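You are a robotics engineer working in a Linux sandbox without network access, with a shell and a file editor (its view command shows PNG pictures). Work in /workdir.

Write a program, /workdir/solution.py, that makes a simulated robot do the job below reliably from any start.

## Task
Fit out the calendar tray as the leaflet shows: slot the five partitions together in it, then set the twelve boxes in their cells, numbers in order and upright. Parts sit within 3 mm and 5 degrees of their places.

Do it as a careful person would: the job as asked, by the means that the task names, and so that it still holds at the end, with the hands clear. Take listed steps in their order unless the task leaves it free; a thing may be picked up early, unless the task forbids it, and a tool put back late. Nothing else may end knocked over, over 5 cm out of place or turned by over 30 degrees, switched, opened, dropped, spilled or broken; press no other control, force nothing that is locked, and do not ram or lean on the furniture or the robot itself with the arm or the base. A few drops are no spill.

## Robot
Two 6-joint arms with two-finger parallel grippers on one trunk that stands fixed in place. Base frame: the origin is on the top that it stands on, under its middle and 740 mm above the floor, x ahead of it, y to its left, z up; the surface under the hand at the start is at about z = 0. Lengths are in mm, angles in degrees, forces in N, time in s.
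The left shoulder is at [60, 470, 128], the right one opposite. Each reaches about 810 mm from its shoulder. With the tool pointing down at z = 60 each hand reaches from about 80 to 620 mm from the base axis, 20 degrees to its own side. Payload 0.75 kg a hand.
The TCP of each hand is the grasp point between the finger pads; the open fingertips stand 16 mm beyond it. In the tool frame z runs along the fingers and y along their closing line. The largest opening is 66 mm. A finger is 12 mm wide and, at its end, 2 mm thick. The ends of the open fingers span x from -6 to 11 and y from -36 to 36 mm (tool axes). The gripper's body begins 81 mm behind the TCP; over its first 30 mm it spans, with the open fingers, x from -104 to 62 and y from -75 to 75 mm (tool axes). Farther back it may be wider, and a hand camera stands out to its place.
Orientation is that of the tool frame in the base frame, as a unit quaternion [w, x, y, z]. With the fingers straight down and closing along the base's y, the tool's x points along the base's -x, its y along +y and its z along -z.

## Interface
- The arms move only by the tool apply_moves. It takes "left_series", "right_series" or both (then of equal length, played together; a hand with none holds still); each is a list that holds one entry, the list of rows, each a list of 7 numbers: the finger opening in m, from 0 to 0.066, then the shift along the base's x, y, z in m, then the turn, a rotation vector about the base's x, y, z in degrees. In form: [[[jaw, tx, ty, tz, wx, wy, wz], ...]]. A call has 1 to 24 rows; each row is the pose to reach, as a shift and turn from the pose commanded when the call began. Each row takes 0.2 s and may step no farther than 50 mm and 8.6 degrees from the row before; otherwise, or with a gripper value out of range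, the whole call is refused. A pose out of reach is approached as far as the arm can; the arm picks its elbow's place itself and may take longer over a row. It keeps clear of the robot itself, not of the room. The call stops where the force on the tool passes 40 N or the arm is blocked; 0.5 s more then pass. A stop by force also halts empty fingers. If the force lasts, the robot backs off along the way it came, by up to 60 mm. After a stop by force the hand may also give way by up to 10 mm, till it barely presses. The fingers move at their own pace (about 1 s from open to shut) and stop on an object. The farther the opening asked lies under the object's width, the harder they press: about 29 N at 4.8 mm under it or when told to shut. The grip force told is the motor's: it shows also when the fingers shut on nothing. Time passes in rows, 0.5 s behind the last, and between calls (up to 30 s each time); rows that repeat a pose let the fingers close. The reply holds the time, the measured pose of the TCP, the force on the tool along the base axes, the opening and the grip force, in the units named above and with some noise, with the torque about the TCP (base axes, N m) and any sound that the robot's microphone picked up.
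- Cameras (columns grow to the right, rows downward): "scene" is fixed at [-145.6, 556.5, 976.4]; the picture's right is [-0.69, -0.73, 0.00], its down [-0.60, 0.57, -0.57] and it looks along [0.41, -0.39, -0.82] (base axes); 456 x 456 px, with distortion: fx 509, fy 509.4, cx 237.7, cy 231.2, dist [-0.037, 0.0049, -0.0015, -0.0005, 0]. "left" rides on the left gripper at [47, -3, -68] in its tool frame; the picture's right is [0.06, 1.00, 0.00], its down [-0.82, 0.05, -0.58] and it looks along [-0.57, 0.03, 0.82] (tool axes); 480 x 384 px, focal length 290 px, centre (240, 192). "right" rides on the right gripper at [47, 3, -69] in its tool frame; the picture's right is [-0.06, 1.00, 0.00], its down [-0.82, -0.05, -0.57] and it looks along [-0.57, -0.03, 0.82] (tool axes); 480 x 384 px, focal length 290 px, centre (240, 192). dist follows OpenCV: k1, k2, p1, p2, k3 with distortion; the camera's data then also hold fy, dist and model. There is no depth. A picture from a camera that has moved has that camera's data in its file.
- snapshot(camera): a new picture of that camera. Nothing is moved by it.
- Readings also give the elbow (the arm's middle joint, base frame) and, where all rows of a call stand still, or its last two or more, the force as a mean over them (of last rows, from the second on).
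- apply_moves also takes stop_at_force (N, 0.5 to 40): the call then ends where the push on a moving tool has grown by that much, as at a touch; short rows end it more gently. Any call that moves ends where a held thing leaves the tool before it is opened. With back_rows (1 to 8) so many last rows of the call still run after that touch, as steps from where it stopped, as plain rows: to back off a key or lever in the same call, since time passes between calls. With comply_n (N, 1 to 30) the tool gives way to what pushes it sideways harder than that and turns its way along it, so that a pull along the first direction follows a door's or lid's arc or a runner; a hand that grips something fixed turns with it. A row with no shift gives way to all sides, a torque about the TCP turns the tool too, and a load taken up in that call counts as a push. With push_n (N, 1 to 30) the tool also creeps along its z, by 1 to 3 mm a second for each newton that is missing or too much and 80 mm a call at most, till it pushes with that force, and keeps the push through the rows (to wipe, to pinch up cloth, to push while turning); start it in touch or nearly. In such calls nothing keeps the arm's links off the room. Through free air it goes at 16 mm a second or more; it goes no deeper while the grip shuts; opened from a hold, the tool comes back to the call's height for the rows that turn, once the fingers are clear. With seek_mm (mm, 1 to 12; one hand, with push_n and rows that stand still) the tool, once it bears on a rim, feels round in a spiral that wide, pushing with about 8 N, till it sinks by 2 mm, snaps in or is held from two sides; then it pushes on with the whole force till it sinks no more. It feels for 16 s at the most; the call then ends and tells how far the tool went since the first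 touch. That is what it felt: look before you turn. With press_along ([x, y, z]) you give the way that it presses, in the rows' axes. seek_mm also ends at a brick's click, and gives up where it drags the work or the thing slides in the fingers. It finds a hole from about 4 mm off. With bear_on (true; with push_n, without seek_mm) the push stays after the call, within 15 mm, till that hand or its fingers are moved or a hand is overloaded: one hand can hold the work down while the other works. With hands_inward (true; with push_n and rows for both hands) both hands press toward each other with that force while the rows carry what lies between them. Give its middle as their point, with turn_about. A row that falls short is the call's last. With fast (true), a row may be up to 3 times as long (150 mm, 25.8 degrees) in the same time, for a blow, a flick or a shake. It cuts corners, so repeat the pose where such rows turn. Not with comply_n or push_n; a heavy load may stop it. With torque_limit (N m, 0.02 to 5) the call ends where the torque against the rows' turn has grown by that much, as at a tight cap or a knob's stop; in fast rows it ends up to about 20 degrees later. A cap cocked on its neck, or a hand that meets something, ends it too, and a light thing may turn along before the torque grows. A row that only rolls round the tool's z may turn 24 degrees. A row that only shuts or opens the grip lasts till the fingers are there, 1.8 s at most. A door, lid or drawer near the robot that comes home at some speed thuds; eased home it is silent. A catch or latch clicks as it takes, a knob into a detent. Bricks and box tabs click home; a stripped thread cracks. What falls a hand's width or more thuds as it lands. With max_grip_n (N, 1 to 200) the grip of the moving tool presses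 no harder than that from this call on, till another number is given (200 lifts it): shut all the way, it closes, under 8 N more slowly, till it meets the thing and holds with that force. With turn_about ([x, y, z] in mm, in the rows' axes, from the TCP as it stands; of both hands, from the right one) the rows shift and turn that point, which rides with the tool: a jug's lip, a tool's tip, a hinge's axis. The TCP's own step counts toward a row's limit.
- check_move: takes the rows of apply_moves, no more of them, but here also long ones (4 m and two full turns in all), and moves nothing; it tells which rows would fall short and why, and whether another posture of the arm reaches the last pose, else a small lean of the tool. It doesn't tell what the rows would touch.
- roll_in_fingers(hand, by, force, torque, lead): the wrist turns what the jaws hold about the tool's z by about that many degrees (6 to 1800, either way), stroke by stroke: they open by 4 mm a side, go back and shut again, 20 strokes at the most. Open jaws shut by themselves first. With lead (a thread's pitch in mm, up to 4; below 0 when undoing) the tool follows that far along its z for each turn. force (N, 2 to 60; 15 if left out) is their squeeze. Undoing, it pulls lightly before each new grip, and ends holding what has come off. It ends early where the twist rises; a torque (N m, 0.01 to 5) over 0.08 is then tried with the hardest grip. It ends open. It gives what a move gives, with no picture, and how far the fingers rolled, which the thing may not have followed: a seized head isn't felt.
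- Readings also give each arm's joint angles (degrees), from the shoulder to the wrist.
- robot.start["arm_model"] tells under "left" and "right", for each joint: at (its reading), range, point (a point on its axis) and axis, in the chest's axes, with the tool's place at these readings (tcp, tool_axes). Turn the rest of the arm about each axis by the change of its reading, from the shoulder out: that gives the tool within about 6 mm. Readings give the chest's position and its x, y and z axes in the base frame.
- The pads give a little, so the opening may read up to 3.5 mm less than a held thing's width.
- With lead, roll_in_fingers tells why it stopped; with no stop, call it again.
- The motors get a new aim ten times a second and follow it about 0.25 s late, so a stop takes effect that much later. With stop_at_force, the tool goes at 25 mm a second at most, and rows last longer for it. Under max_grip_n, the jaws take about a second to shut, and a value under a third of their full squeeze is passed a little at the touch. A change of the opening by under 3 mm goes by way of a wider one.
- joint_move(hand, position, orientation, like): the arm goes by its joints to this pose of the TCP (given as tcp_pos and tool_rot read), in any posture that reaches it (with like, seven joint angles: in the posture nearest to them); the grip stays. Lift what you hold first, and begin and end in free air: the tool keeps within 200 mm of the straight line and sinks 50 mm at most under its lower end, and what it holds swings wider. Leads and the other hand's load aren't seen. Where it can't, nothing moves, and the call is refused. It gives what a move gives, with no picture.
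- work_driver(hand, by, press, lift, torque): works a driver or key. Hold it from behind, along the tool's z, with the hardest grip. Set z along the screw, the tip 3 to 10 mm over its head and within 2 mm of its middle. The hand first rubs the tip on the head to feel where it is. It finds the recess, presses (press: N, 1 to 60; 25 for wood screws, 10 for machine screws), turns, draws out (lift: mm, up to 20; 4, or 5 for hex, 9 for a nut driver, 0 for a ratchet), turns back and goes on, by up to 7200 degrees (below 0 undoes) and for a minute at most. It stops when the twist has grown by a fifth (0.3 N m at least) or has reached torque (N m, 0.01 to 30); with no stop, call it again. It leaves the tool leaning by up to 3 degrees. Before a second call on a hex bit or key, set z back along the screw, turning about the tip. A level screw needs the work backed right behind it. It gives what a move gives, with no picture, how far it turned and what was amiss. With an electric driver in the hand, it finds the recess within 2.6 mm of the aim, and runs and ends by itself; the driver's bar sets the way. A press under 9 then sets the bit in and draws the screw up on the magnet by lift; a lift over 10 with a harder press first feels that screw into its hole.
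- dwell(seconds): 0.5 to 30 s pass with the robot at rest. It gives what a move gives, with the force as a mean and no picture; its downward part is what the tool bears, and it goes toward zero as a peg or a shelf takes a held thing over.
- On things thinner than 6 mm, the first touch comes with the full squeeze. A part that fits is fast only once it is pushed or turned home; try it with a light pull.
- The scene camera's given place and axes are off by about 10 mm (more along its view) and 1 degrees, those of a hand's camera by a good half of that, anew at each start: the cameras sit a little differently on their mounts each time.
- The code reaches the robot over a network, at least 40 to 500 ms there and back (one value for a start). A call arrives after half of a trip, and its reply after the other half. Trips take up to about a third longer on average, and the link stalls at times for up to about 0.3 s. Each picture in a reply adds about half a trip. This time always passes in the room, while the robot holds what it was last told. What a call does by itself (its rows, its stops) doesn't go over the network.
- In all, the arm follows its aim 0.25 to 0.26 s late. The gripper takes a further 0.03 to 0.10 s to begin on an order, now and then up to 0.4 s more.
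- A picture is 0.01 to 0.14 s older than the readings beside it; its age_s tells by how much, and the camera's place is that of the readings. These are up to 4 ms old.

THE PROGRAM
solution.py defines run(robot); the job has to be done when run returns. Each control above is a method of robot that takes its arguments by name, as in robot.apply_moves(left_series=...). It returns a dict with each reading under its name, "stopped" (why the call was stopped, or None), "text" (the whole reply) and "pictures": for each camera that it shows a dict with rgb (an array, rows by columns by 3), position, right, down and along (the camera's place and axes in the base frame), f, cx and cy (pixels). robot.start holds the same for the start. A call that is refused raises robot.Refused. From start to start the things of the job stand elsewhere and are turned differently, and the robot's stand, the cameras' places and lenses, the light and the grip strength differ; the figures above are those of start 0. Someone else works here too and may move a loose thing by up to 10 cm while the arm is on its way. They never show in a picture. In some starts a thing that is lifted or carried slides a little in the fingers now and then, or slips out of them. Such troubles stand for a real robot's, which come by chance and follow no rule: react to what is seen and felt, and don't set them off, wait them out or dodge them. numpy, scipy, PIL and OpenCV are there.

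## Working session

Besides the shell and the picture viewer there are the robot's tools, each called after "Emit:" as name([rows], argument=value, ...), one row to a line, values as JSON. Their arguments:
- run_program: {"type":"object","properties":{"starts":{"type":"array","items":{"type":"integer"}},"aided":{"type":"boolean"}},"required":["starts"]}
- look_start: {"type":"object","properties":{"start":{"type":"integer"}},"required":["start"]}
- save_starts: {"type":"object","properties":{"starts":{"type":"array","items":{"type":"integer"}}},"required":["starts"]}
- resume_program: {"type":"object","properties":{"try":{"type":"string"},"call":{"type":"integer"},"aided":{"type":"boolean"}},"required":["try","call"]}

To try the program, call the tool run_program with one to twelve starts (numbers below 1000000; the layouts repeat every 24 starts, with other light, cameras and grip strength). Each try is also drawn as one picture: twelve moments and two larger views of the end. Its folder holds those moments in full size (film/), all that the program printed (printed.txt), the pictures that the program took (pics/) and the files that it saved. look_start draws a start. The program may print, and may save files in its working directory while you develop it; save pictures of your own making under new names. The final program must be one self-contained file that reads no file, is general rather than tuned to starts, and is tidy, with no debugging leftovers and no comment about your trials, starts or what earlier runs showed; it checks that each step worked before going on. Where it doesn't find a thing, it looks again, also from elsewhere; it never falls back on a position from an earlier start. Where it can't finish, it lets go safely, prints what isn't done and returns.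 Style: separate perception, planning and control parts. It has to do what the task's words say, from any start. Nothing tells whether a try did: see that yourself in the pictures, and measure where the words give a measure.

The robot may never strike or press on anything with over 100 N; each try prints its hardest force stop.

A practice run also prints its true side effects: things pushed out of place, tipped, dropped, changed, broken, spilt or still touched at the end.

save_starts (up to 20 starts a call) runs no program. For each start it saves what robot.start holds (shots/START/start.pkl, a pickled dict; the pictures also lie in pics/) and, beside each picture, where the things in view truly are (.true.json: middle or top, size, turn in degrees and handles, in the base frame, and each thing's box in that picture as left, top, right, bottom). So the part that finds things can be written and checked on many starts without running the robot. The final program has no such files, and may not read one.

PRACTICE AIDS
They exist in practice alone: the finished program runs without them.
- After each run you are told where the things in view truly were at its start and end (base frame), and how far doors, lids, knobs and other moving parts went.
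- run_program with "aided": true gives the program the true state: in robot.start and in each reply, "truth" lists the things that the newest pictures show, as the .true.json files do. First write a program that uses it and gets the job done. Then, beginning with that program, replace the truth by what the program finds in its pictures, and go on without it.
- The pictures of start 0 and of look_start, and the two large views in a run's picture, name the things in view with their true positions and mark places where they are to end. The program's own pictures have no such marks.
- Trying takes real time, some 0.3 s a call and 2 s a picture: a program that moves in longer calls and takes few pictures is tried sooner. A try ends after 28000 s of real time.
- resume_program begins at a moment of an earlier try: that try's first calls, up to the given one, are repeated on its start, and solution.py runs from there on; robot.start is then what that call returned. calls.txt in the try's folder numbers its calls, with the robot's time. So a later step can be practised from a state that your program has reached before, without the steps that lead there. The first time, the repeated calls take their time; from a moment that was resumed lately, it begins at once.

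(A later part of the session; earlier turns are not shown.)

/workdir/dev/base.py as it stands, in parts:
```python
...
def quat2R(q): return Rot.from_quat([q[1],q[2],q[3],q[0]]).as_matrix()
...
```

View /workdir/view/a.png

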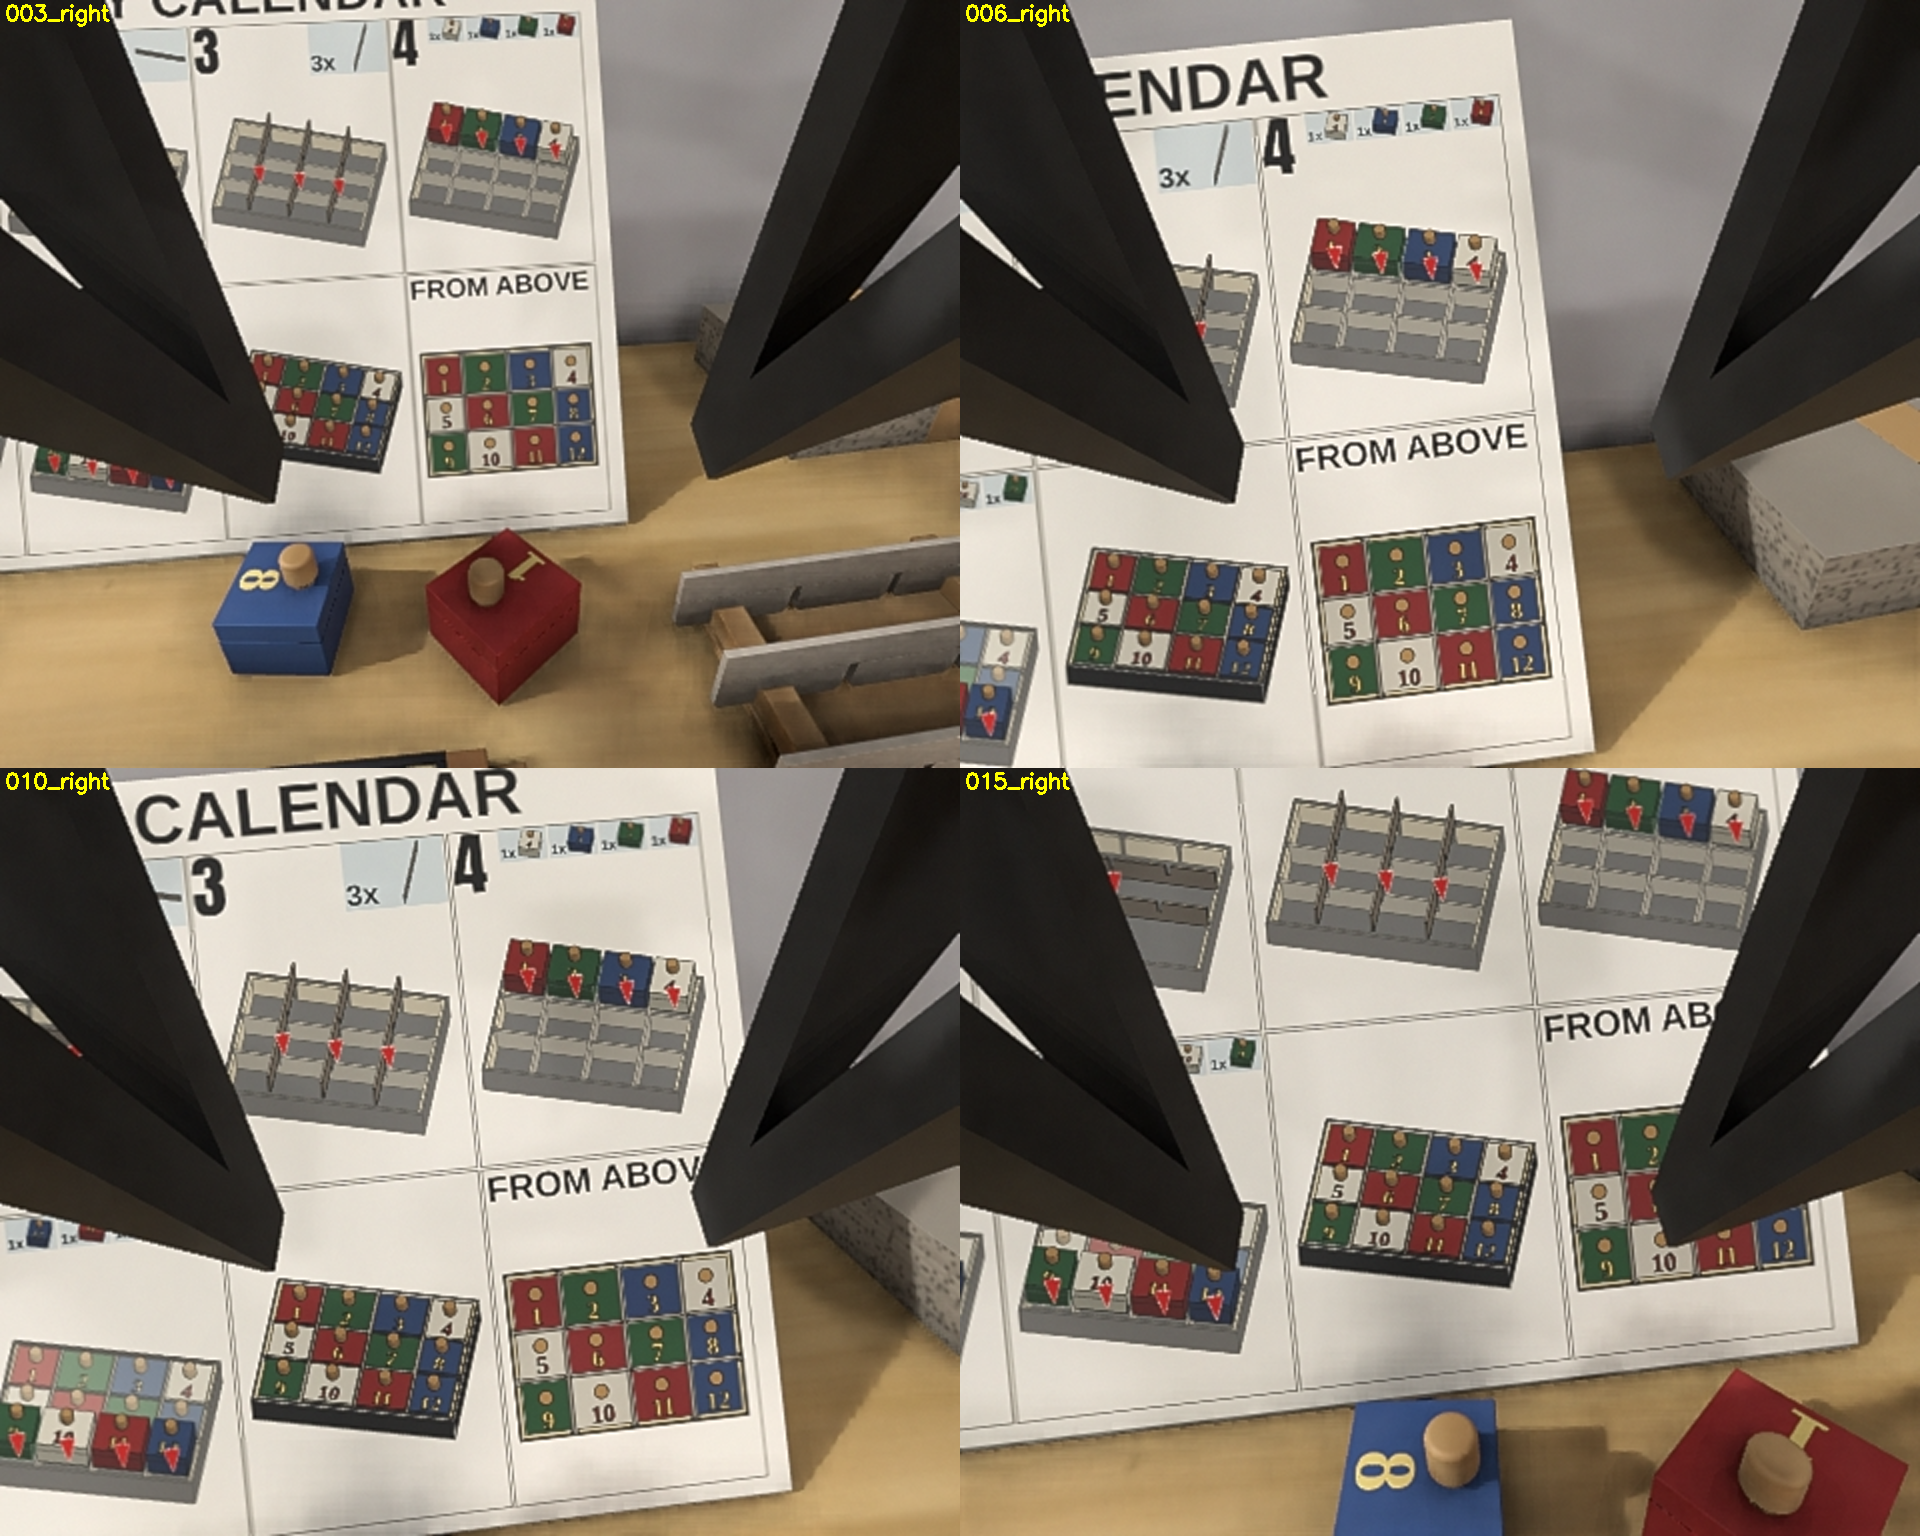

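View /workdir/view/b.png

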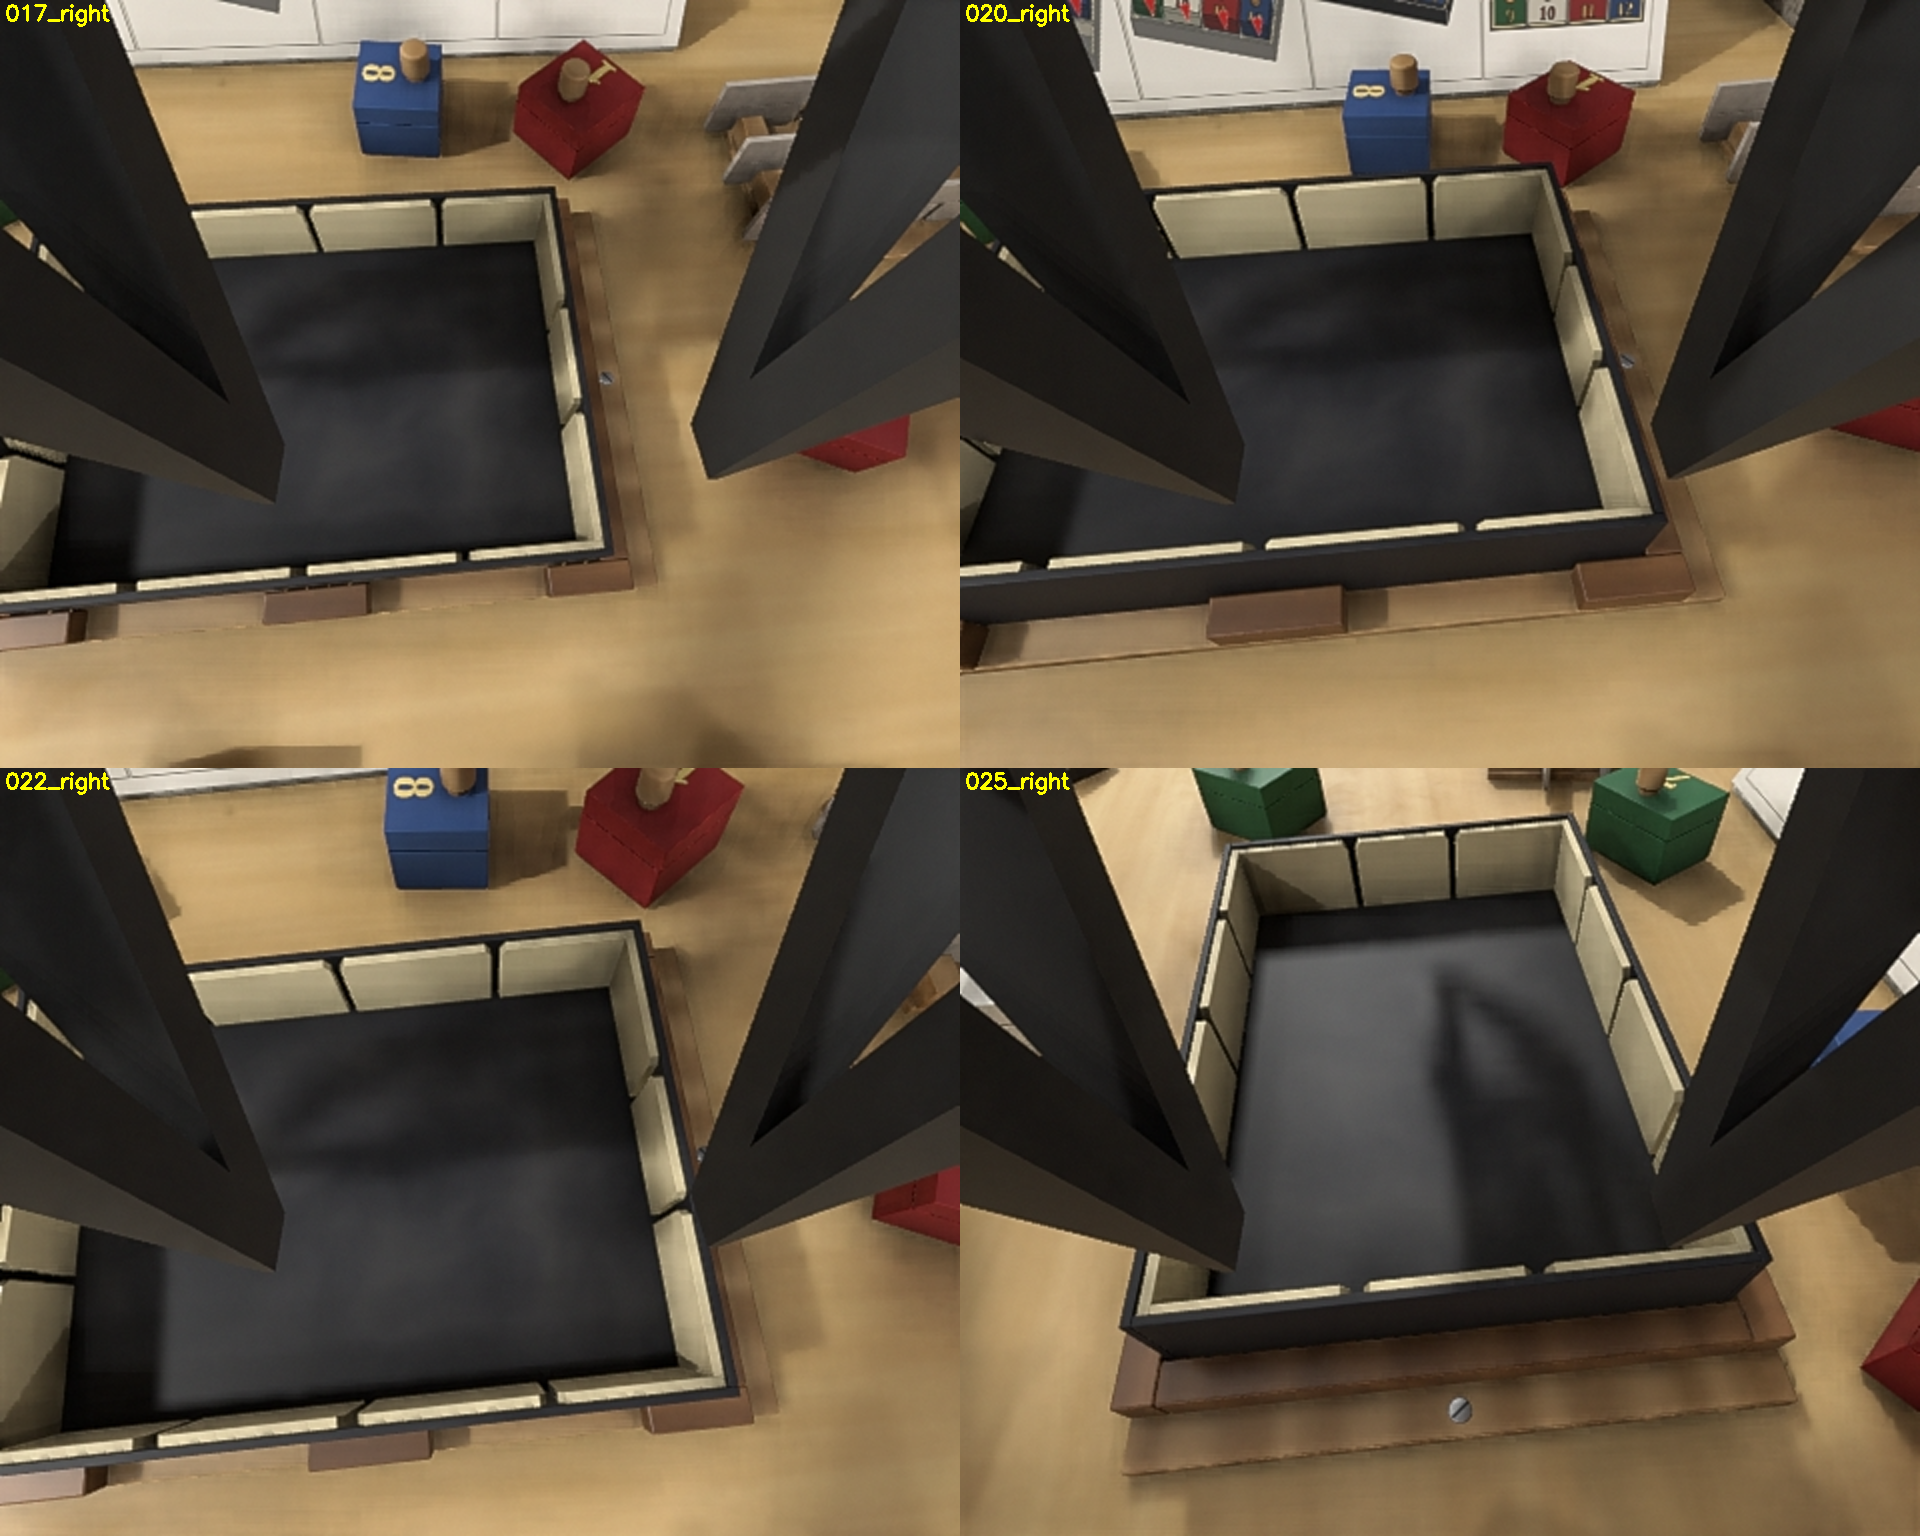

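View /workdir/view/c.png

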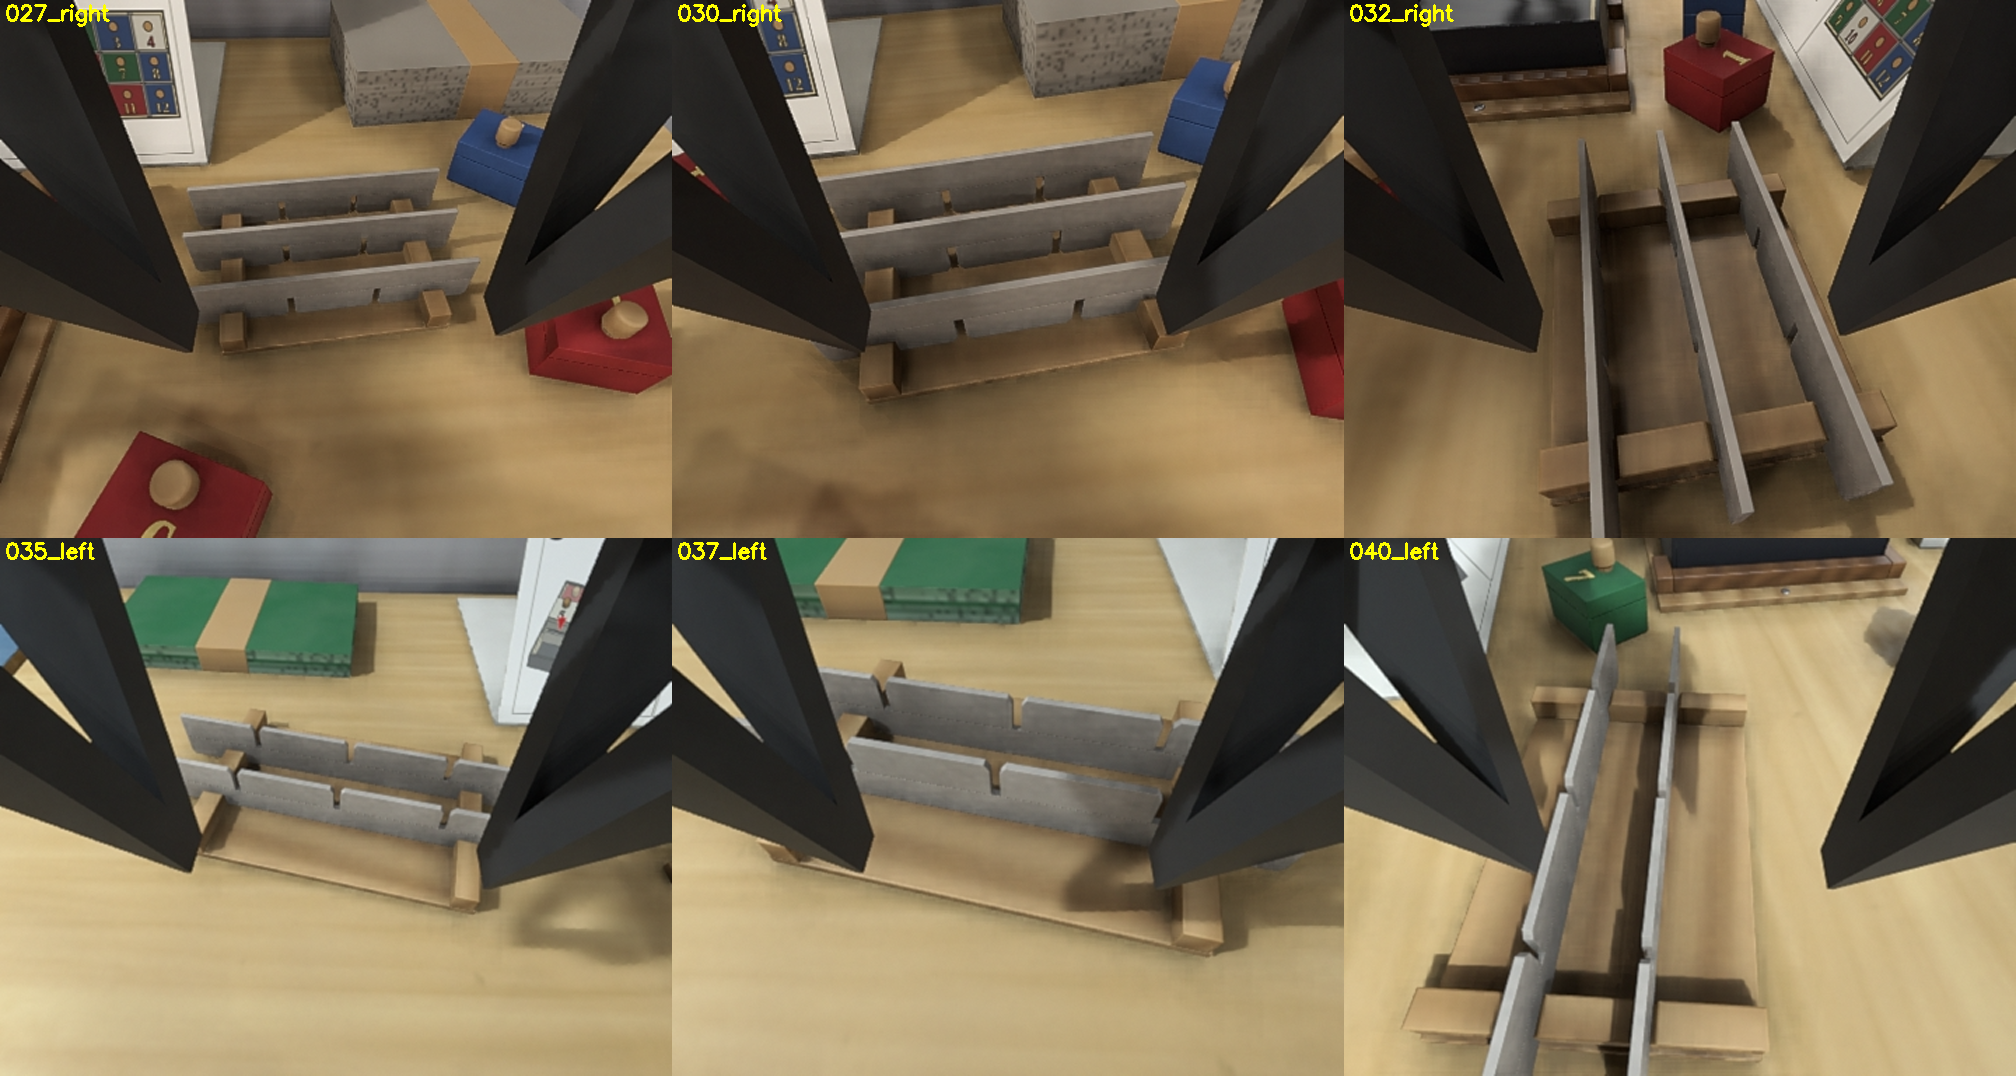

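```bash
cd /workdir; cat > dev/t1.py <<'E'
import pickle, numpy as np
from scipy.spatial.transform import Rotation as Rot
exec(open('dev/base.py').read())
L=pickle.load(open('runs/004_start0/log.pkl','rb'))
st=L[0][1]
def fk(m,q):
    T=np.eye(4)
    for a,p,ax,qq in zip(m['at'],m['point'],m['axis'],q):
        ax=np.array(ax);p=np.array(p)
        if not ax.any(): continue
        R=Rot.from_rotvec(ax/np.linalg.norm(ax)*np.radians(qq-a)).as_matrix()
        A=np.eye(4);A[:3,:3]=R;A[:3,3]=p-R@p
        T=T@A
    E=np.eye(4);E[:3,:3]=np.array(m['tool_axes']).T;E[:3,3]=m['tcp']
    T=T@E;T[2,3]+=128
    return T
for tag,r in L:
    if 'left_tcp_pos' in r:
        for h in ('right',):
            T=fk(st['arm_model'][h],r[h+'_joint angles'])
            print(h,r[h+'_joint angles'],np.round(T[:3,3]-r[h+'_tcp_pos'],1),np.round(Rot.from_matrix(T[:3,:3]@quat2R(r[h+'_tool_rot']).T).as_rotvec(degrees=True),2), r[h+'_tool_rot'])
    elif 'pictures' in r:
        for c,p in r['pictures'].items():
            if c!='scene':
                R=quat2R(last[c+'_tool_rot']); print('   cam',np.round(R.T@(p['position']-last[c+'_tcp_pos']),1),np.round(R.T@p['right'],3),np.round(R.T@p['along'],3),p['age_s'])
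    if 'left_tcp_pos' in r: last=r
print(L[-1][1]['truth'])
for s in range(4):
    st=pickle.load(open(f'shots/{s}/start.pkl','rb'))
    for h in ('left','right'):
        m=st['arm_model'][h];P=np.array(m['point']);print(np.linalg.norm(np.diff(np.vstack([P,m['tcp']]),axis=0),axis=1).round(1), m['at'])
E
python3 dev/t1.py
```

```text
right [54.7, 32.6, 0.0, 43.5, 0.1, 104.7, 54.6] [0.  0.1 0.2] [ 0.09  0.04 -0.03] [-0.004, -0.001, 1.0, -0.006]
right [54.7, 32.6, 0.0, 43.6, 0.0, 104.7, 54.6] [-0.   0.  -0.1] [ 0.07  0.02 -0.06] [-0.004, -0.001, 1.0, -0.007]
right [59.8, 24.3, 0.0, 66.5, -21.4, 78.2, 61.3] [-0.   0.2 -0.3] [ 0.01 -0.04  0.14] [0.207, -0.006, 0.978, -0.009]
   cam [ 47.2   2.5 -68.4] [-0.059  0.998 -0.002] [-0.575 -0.032  0.817] 0.091
right [48.7, 28.7, 0.0, 55.6, -18.8, 77.5, 49.8] [-0.2  0.5 -0.2] [-0.01  0.03 -0.01] [0.226, 0.0, 0.974, 0.012]
   cam [ 46.9   2.9 -68.5] [-0.061  0.998 -0.002] [-0.574 -0.034  0.818] 0.101
right [52.6, 50.1, 0.0, 18.8, -19.4, 94.0, 48.6] [0.2 0.1 0.3] [ 0.02  0.07 -0.11] [0.221, 0.002, 0.975, 0.009]
   cam [ 47.    2.9 -68.3] [-0.061  0.998  0.001] [-0.574 -0.036  0.818] 0.103
right [52.6, 50.1, 0.0, 18.9, -19.4, 94.0, 48.6] [ 0.2 -0.1 -0.1] [-0.06  0.13 -0.11] [0.221, 0.002, 0.975, 0.009]
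   cam [ 47.1   2.9 -68.4] [-0.06   0.998  0.001] [-0.573 -0.035  0.818] 0.097
right [50.6, 31.2, 0.0, 67.9, -20.4, 68.1, 55.7] [ 0.1 -0.1 -0.3] [-0.04  0.03 -0.08] [0.203, -0.004, 0.979, -0.014]
   cam [ 47.4   2.1 -68.9] [-0.062  0.998 -0.   ] [-0.575 -0.036  0.817] 0.074
right [56.8, 57.6, 0.0, 14.7, -20.9, 92.0, 53.6] [-0.1  0.4  0.1] [-0.09 -0.1   0.07] [0.223, 0.005, 0.975, 0.009]
   cam [ 48.5   3.  -66.4] [-0.058  0.998  0.006] [-0.573 -0.038  0.819] 0.094
right [61.9, 47.2, 0.0, 25.5, 13.9, 115.7, 67.2] [-0.  -0.1  0.4] [ 0.19  0.06 -0.01] [-0.132, 0.002, 0.991, -0.019]
   cam [ 47.3   2.4 -68.1] [-0.058  0.998 -0.003] [-0.574 -0.031  0.818] 0.073
right [69.6, 34.3, 0.0, 58.1, 0.4, 88.0, 69.0] [ 0.2 -0.2 -0.5] [-0.12  0.01  0.09] [-0.004, -0.004, 1.0, -0.001]
   cam [ 47.1   2.7 -68.3] [-0.059  0.998 -0.002] [-0.575 -0.032  0.818] 0.079
right [58.3, 57.1, 0.0, 14.5, 18.5, 115.7, 65.7] [ 0.1 -0.1 -0.2] [-0.06 -0.04  0.05] [-0.161, 0.004, 0.987, 0.015]
   cam [ 47.1   2.6 -68.1] [-0.057  0.998  0.   ] [-0.573 -0.033  0.819] 0.084
right [57.0, 32.3, 0.0, 64.4, 0.8, 86.5, -33.4] [0.1 0.1 0.3] [-0.01  0.07 -0.04] [0.028, 0.709, -0.705, -0.001]
   cam [ 47.2   2.7 -68.7] [-0.06   0.998 -0.   ] [-0.575 -0.034  0.818] 0.096
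right [44.4, 5.2, 0.0, 100.5, -2.7, 75.8, 44.5] [-0.2  0.3  0.4] [ 0.07 -0.   -0.02] [0.007, -0.005, 1.0, -0.026]
   cam [ 47.1   2.7 -68.7] [-0.061  0.998 -0.002] [-0.574 -0.034  0.818] 0.074
right [38.8, 11.1, 0.0, 102.6, 0.0, 64.6, 39.0] [-0.1  0.2  0.4] [ 0.04 -0.11 -0.01] [0.011, 0.002, 1.0, 0.009]
   cam [ 47.3   2.7 -68.1] [-0.061  0.998 -0.002] [-0.575 -0.034  0.817] 0.096
right [29.2, 18.3, 0.0, 92.9, 0.2, 69.8, -60.4] [ 0.2 -0.1 -0.4] [ 0.04 -0.01 -0.03] [-0.008, -0.704, 0.71, 0.004]
   cam [ 47.5   3.  -68.3] [-0.061  0.998  0.001] [-0.576 -0.036  0.817] 0.074
right [29.2, 18.3, 0.0, 92.8, 0.2, 69.8, -60.4] [0.2 0.4 0.1] [ 0.01 -0.02  0.14] [-0.007, -0.703, 0.711, 0.004]
   cam [ 47.2  -2.5 -68.3] [ 0.06   0.998 -0.001] [-0.575  0.035  0.817] 0.094
right [29.2, 18.3, 0.0, 92.8, 0.2, 69.8, -60.4] [-0.2  0.3 -0. ] [ 0.01 -0.02  0.14] [-0.007, -0.703, 0.711, 0.004]
   cam [ 46.9  -2.6 -68.5] [ 0.059  0.998 -0.   ] [-0.574  0.035  0.818] 0.089
right [29.1, 18.6, 0.0, 92.5, 0.2, 69.9, -60.9] [ 0.2 -0.1  0.3] [ 0.04 -0.17  0.05] [-0.009, -0.706, 0.708, 0.005]
   cam [ 47.3  -2.7 -68.3] [ 0.059  0.998 -0.001] [-0.573  0.035  0.819] 0.101
[{'name': 'long partition', 'centre': [440.0, 395.0, 21.0], 'size': [218.0, 3.0, 32.0], 'yaw': -102.0, 'tilt': 0, 'foot_top_z': [5.0, 37.0]}, {'name': 'long partition', 'centre': [475.0, 388.0, 21.0], 'size': [218.0, 3.0, 32.0], 'yaw': -102.0, 'tilt': 0, 'foot_top_z': [5.0, 37.0]}, {'name': 'short partition', 'centre': [401.0, -223.0, 21.0], 'size': [155.0, 3.0, 32.0], 'yaw': -87.0, 'tilt': 0, 'foot_top_z': [5.0, 37.0]}, {'name': 'short partition', 'centre': [437.0, -221.0, 21.0], 'size': [155.0, 3.0, 32.0], 'yaw': -87.0, 'tilt': 0, 'foot_top_z': [5.0, 37.0]}, {'name': 'short partition', 'centre': [473.0, -219.0, 21.0], 'size': [155.0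, 3.0, 32.0], 'yaw': -87.0, 'tilt': 0, 'foot_top_z': [5.0, 37.0]}, {'name': 'number one box', 'centre': [474.0, -67.0, 26.0], 'size': [44.0, 48.0, 51.0], 'yaw': 38.0, 'tilt': 0, 'foot_top_z': [0.0, 51.0]}, {'name': 'number two box', 'centre': [245.0, 292.0, 26.0], 'size': [54.0, 48.0, 51.0], 'yaw': 142.0, 'tilt': 0, 'foot_top_z': [0.0, 51.0]}, {'name': 'number three box', 'centre': [511.0, -353.0, 26.0], 'size': [54.0, 48.0, 51.0], 'yaw': 52.0, 'tilt': 0, 'foot_top_z': [0.0, 51.0]}, {'name': 'number four box', 'centre': [226.0, -267.0, 26.0], 'size': [44.0, 48.0, 51.0], 'yaw': 1.0, 'tilt': 0, 'foot_top_z': [0.0, 51.0]}, {'name': 'number five box', 'centre': [161.0, 117.0, 26.0], 'size': [44.0, 42.0, 51.0], 'yaw': 85.0, 'tilt': 0, 'foot_top_z': [0.0, 51.0]}, {'name': 'number six box', 'centre': [302.0, -155.0, 26.0], 'size': [54.0, 42.0, 51.0], 'yaw': -115.0, 'tilt': 0, 'foot_top_z': [0.0, 51.0]}, {'name': 'number seven box', 'centre': [461.0, 219.0, 26.0], 'size': [54.0, 42.0, 51.0], 'yaw': 120.0, 'tilt': 0, 'foot_top_z': [0.0, 51.0]}, {'name': 'number eight box', 'centre': [485.0, 26.0, 26.0], 'size': [44.0, 42.0, 51.0], 'yaw': 174.0, 'tilt': 0, 'foot_top_z': [0.0, 51.0]}, {'name': 'number nine box', 'centre': [131.0, -87.0, 26.0], 'size': [44.0, 48.0, 51.0], 'yaw': -97.0, 'tilt': 0, 'foot_top_z': [0.0, 51.0]}, {'name': 'number ten box', 'centre': [232.0, 442.0, 26.0], 'size': [54.0, 48.0, 51.0], 'yaw': -118.0, 'tilt': 0, 'foot_top_z': [0.0, 51.0]}, {'name': 'number eleven box', 'centre': [370.0, -355.0, 26.0], 'size': [54.0, 48.0, 51.0], 'yaw': 74.0, 'tilt': 0, 'foot_top_z': [0.0, 51.0]}]
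[ 48.    0.  305.9 200.  100.  104.7  95. ] [50.66, 10.11, 0.0, 78.12, 0.01, 92.46, 50.52]
[ 48.    0.  305.8 200.  100.  104.7  95. ] [54.71, 32.62, 0.0, 43.54, 0.07, 104.71, 54.58]
[ 48.    0.  305.9 200.   99.9 104.7  95. ] [52.34, 21.8, 0.0, 52.37, 0.02, 106.64, 52.27]
[ 48.    0.  305.9 200.  100.  104.7  95. ] [50.84, 11.13, 0.0, 76.77, 0.0, 92.84, 50.74]
[ 48.    0.  305.9 200.  100.  104.7  95. ] [49.75, 5.35, 0.0, 75.08, 0.01, 100.32, 49.69]
[ 48.    0.  305.9 200.  100.  104.8  95. ] [52.61, 20.64, 0.0, 62.97, 0.02, 97.23, 52.45]
[ 48.    0.  305.9 200.  100.1 104.8  95. ] [22.27, 0.22, 0.0, 80.89, -0.03, 99.52, 22.14]
[ 48.    0.  305.9 200.  100.  104.7  95. ] [0.11, -3.44, 0.0, 86.1, -0.1, 98.08, 0.1]
```

```bash
cd /workdir; cat > dev/base.py <<'E'
import numpy as np, pickle, os, time, math
from scipy.spatial.transform import Rotation as Rot
def quat2R(q): return Rot.from_quat([q[1],q[2],q[3],q[0]]).as_matrix()
def R2quat(R):
    q=Rot.from_matrix(R).as_quat(); return [float(q[3]),float(q[0]),float(q[1]),float(q[2])]
DOWN=np.diag([-1.,1.,-1.])
def down(yaw=0,pitch=0,roll=0):
    return Rot.from_euler('ZYX',[yaw,-pitch,roll],degrees=True).as_matrix()@DOWN
class Dev:
    def __init__(s,robot):
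        s.r=robot; s.last=robot.start; s.jaw={'left':66,'right':66}; s.log=[('start',robot.start,None)]
        s.cmd={h:s.pose(h) for h in s.jaw}
    def pose(s,h): return np.array(s.last[h+'_tcp_pos']),quat2R(s.last[h+'_tool_rot'])
    def rec(s,tag,rep):
        if 'left_tcp_pos' in rep: s.last=rep
        s.log.append((tag,rep,dict(s.cmd))); return rep
    def rel(s,h,d,w=(0,0,0),jaw=None,step=40,hold=1,tag='move',**kw):
        if jaw is not None: s.jaw[h]=jaw
        d=np.array(d,float);w=np.array(w,float)
        n=max(1,math.ceil(np.linalg.norm(d)/step),math.ceil(np.linalg.norm(w)/8))
        while n+hold>24:
            s.rel(h,d/2,w/2,step=step,hold=0,**kw); return s.rel(h,d/2,w/2,step=step,hold=hold,**kw)
        rows=[[s.jaw[h]/1000,*(d*min(1,(i+1)/n)/1000),*(w*min(1,(i+1)/n))] for i in range(n+hold)]
        rows=[[float(x) for x in r] for r in rows]
        rep=s.r.apply_moves(**{h+'_series':[rows]},**kw)
        s.cmd[h]=(s.cmd[h][0]+d,Rot.from_rotvec(w,degrees=True).as_matrix()@s.cmd[h][1])
        if rep['stopped']: print('STOP',rep['stopped'])
        return s.rec(tag,rep)
    def goto(s,h,p,R,**kw):
        p0,R0=s.cmd[h]
        s.rel(h,np.array(p)-p0,Rot.from_matrix(R@R0.T).as_rotvec(degrees=True),**kw)
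        p0,R0=s.pose(h)
        print(h,'goto',np.round(p),'err',np.round(p0-p,1),np.round(Rot.from_matrix(R0@R.T).as_rotvec(degrees=True),1),s.last[h+'_joint angles'],s.last[h+'_force'],s.last['time_s'])
    def snap(s,c,tag=''):
        return s.rec('snap '+c+' '+tag,s.r.snapshot(camera=c))
    def save(s,name='log.pkl'):
        pickle.dump(s.log,open(name,'wb'))
E
cat > dev/e2.py <<'E'
def run(robot):
    d=Dev(robot); rng=np.random.default_rng(1)
    d.goto('left',(300,300,220),down())
    d.goto('right',(300,-40,130),down(45,0),hold=3)
    for i in range(3): d.rec('dwell',robot.dwell(seconds=1.0))
    for ax in range(3):
        for sg in (1,-1):
            for k in range(10):
                v=np.zeros(3);v[ax]=2*sg
                d.rel('right',v,tag='step',hold=1)
    for i in range(50):
        c=np.array([300,-40,130])+rng.uniform(-15,15,3)
        d.goto('right',c,Rot.from_rotvec(rng.uniform(-2,2,3),degrees=True).as_matrix()@down(45),tag='rand',hold=int(rng.integers(0,3)),step=float(rng.choice([5,10,40])))
        if i%5==0: d.rec('dwell',robot.dwell(seconds=1.0))
    for p,y,pi in [((300,-40,130),45,0),((300,-20,80),0,0),((340,-20,70),0,0),((340,-60,65),0,10),((320,-60,65),-90,0),((300,-70,65),-90,10),((300,-40,65),-135,10),((280,-40,65),-150,0),((280,-40,100),-90,-25),((300,-40,100),0,-25),((300,-20,100),90,-15),((300,-120,70),90,0),((230,-20,70),0,10)]:
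        d.goto('right',p,down(y,pi),hold=3); d.snap('right')
    d.goto('right',(200,-150,150),down(0,0),hold=3)
    d.goto('right',(190,-170,100),down(0,-20),hold=3)
    for j in (66,50,35,20,13,3,0):
        d.rel('right',(0,0,0),jaw=j,hold=4); d.snap('right',f'jaw{j}'); print(d.last['right_opening'])
    d.rel('right',(0,0,0),jaw=66,hold=4)
    d.goto('right',(226,-267,100),down(0,0),hold=3); d.snap('right')
    d.goto('right',(226,-267,70),down(0,0),hold=3); d.snap('right')
    d.goto('right',(226,-267,70),down(60,0),hold=3); d.snap('right')
    d.goto('right',(226,-290,70),down(90,20),hold=3); d.snap('right')
    d.goto('right',(302,-155,90),down(60,-20),hold=3); d.snap('right')
    d.goto('right',(302,-155,70),down(0,0),hold=3); d.snap('right')
    d.save()
E
cat dev/base.py dev/e2.py > solution.py
```

```text
(no output)
```

Emit:
run_program(starts=[0], aided=true)

```text
start 0: the program ran to its end; ended at 259 s after 180 calls; force stops 0; side effects: none; picture: runs/005_start0/film.png
truly, at the start (base frame, mm): long partition middle [440.0, 395.0, 21.0], turned -102.0 degrees; long partition middle [475.0, 388.0, 21.0], turned -102.0 degrees; short partition middle [401.0, -223.0, 21.0], turned -87.0 degrees; short partition middle [437.0, -221.0, 21.0], turned -87.0 degrees; short partition middle [473.0, -219.0, 21.0], turned -87.0 degrees; number one box middle [474.0, -67.0, 26.0], turned 38.0 degrees; number two box middle [245.0, 292.0, 26.0], turned 142.0 degrees; number three box middle [511.0, -353.0, 26.0], turned 52.0 degrees; number four box middle [226.0, -267.0, 26.0], turned 1.0 degrees; number five box middle [161.0, 117.0, 26.0], turned 85.0 degrees; number six box middle [302.0, -155.0, 26.0], turned -115.0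 degrees; number seven box middle [461.0, 219.0, 26.0], turned 120.0 degrees; number eight box middle [485.0, 26.0, 26.0], turned 174.0 degrees; number nine box middle [131.0, -87.0, 26.0], turned -97.0 degrees; number ten box middle [232.0, 442.0, 26.0], turned -118.0 degrees; number eleven box middle [370.0, -355.0, 26.0], turned 74.0 degrees
truly, at the end (base frame, mm): long partition middle [440.0, 395.0, 21.0], turned -102.0 degrees; long partition middle [475.0, 388.0, 21.0], turned -102.0 degrees; short partition middle [401.0, -223.0, 21.0], turned -87.0 degrees; short partition middle [437.0, -221.0, 21.0], turned -87.0 degrees; short partition middle [473.0, -219.0, 21.0], turned -87.0 degrees; number one box middle [474.0, -67.0, 26.0], turned 38.0 degrees; number two box middle [245.0, 292.0, 26.0], turned 142.0 degrees; number three box middle [511.0, -353.0, 26.0], turned 52.0 degrees; number four box middle [226.0, -267.0, 26.0], turned 1.0 degrees; number five box middle [161.0, 117.0, 26.0], turned 85.0 degrees; number six box middle [302.0, -155.0, 26.0], turned -115.0 degrees; number seven box middle [461.0, 219.0, 26.0], turned 120.0 degrees; number eight box middle [485.0, 26.0, 26.0], turned 174.0 degrees; number nine box middle [131.0, -87.0, 26.0], turned -97.0 degrees; number ten box middle [232.0, 442.0, 26.0], turned -118.0 degrees; number eleven box middle [370.0, -355.0, 26.0], turned 74.0 degrees
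, 63.6, -0.1, 78.5, 58.1] [-4.8, -9.0, -1.0] 186.4
right goto [340 -60  65] err [ -1.6  -5.  -10.1] [-0.9  1.1  0.1] [58.8, 29.0, 0.0, 82.3, -9.0, 65.0, 62.1] [4.9, 8.1, 0.1] 188.7
right goto [320 -60  65] err [-1.8 -3.2  3.2] [-1.6 -0.6  0.2] [58.2, 29.6, 0.0, 78.2, -1.4, 73.2, 148.3] [0.7, 0.7, 0.5] 192.9
right goto [300 -70  65] err [ 0.1 -4.9  6.2] [-1.2 -0.6  0.1] [61.3, 31.5, 0.0, 75.1, -5.9, 83.0, 152.4] [-3.4, -6.8, -0.6] 195.1
right goto [300 -40  65] err [ -1.8 -16.7   5.7] [-1.8  0.3 21.1] [60.8, 36.0, 0.0, 67.3, -1.9, 88.1, 175.1] [-4.7, -7.7, -0.5] 197.2
right goto [280 -40  65] err [ 18.7 -17.1   5.7] [-9.4  7.3 35.8] [60.8, 36.1, 0.0, 67.2, -1.9, 88.1, 175.1] [-3.9, -5.4, -0.3] 198.8
right goto [280 -40 100] err [ 19.5 -17.2  -7.2] [-11.4 -16.9  30.7] [58.7, 17.2, 0.0, 94.8, 3.6, 52.5, 113.0] [3.1, 6.2, 0.1] 202.4
right goto [300 -40 100] err [ 18.3 -17.7   5.2] [18.1 -9.2 30. ] [50.9, 31.9, 0.0, 69.0, 17.5, 85.6, 15.0] [-6.0, -6.4, -1.9] 206.6
right goto [300 -20 100] err [ 22.  -17.7   5.2] [ 9.  13.8 32.6] [58.0, 41.2, 0.0, 51.2, 2.0, 98.1, -66.1] [-3.1, -4.2, 0.5] 210.8
right goto [ 300 -120   70] err [ 22.6 -15.4  -5.8] [ 8.7  6.2 35.3] [47.0, 19.7, 0.0, 96.0, 11.4, 65.9, -83.2] [4.3, 6.4, -1.2] 213.3
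right goto [230 -20  70] err [ 20.3 -19.4   6.4] [-2.8 -9.5 35.6] [72.5, 19.6, 0.0, 95.1, -18.4, 55.2, 45.4] [-2.1, -5.9, -0.9] 217.5
right goto [ 200 -150  150] err [ 22.4 -13.7   4.4] [ 3.1 -9.1 35.3] [64.6, -5.9, 0.0, 111.6, -4.8, 66.0, 30.7] [2.0, 5.0, -0.3] 220.2
right goto [ 190 -170  100] err [ 21.2 -15.7  11.9] [ 16.1 -10.   31.8] [53.6, -1.9, 0.0, 116.3, 14.8, 67.6, 13.4] [-0.3, 0.8, 2.4] 222.2
66.0
50.0
35.1
20.1
13.0
1.7
0.1
right goto [ 226 -267  100] err [ 21.9 -13.7   4.7] [ 3.6 -8.7 35.4] [45.9, -17.9, 0.0, 133.6, -1.1, 55.1, 10.9] [3.2, 4.9, -0.7] 243.9
right goto [ 226 -267   70] err [ 21.3 -14.2  11.4] [ 4.1 -9.7 35.3] [45.9, -16.2, 0.0, 137.3, -1.2, 48.6, 11.0] [-1.0, -0.1, 3.4] 246.0
right goto [ 226 -267   70] err [ 17.3 -17.9   8.4] [10.4 -1.2 35.5] [38.3, -13.5, 0.0, 135.4, 11.3, 54.0, -63.7] [-4.1, -1.6, -1.3] 249.4
right goto [ 226 -290   70] err [ 22.1 -15.9  11.5] [ 9.7 -8.4 34.7] [18.6, -15.0, 0.0, 141.0, 34.9, 56.8, -128.5] [0.2, 1.2, 2.2] 252.3
right goto [ 302 -155   90] err [ 19.8 -16.9   7.4] [16.4  9.7 31.6] [46.6, 20.4, 0.0, 88.5, 4.2, 85.0, -48.5] [-3.6, -5.9, -1.3] 255.5
right goto [ 302 -155   70] err [ 20.4 -18.   -2. ] [ 3.  -8.  35.6] [49.4, 9.3, 0.0, 110.5, -2.1, 52.0, 14.9] [4.6, 4.7, -0.9] 258.9
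```

```bash
cd /workdir; ls runs; ls runs/*5_start0/pics | grep png | tr '\n' ' '
```

```text
002_start1
004_start0
005_start0
000_left.png 000_right.png 000_scene.png 153_right.png 155_right.png 158_right.png 160_right.png 162_right.png 164_right.png 167_right.png 169_right.png 171_right.png 173_right.png 176_right.png 178_right.png 180_right.png 185_right.png 187_right.png 189_right.png 191_right.png 193_right.png 196_right.png 198_right.png 201_right.png 203_right.png 206_right.png 208_right.png 210_right.png 212_right.png 
```

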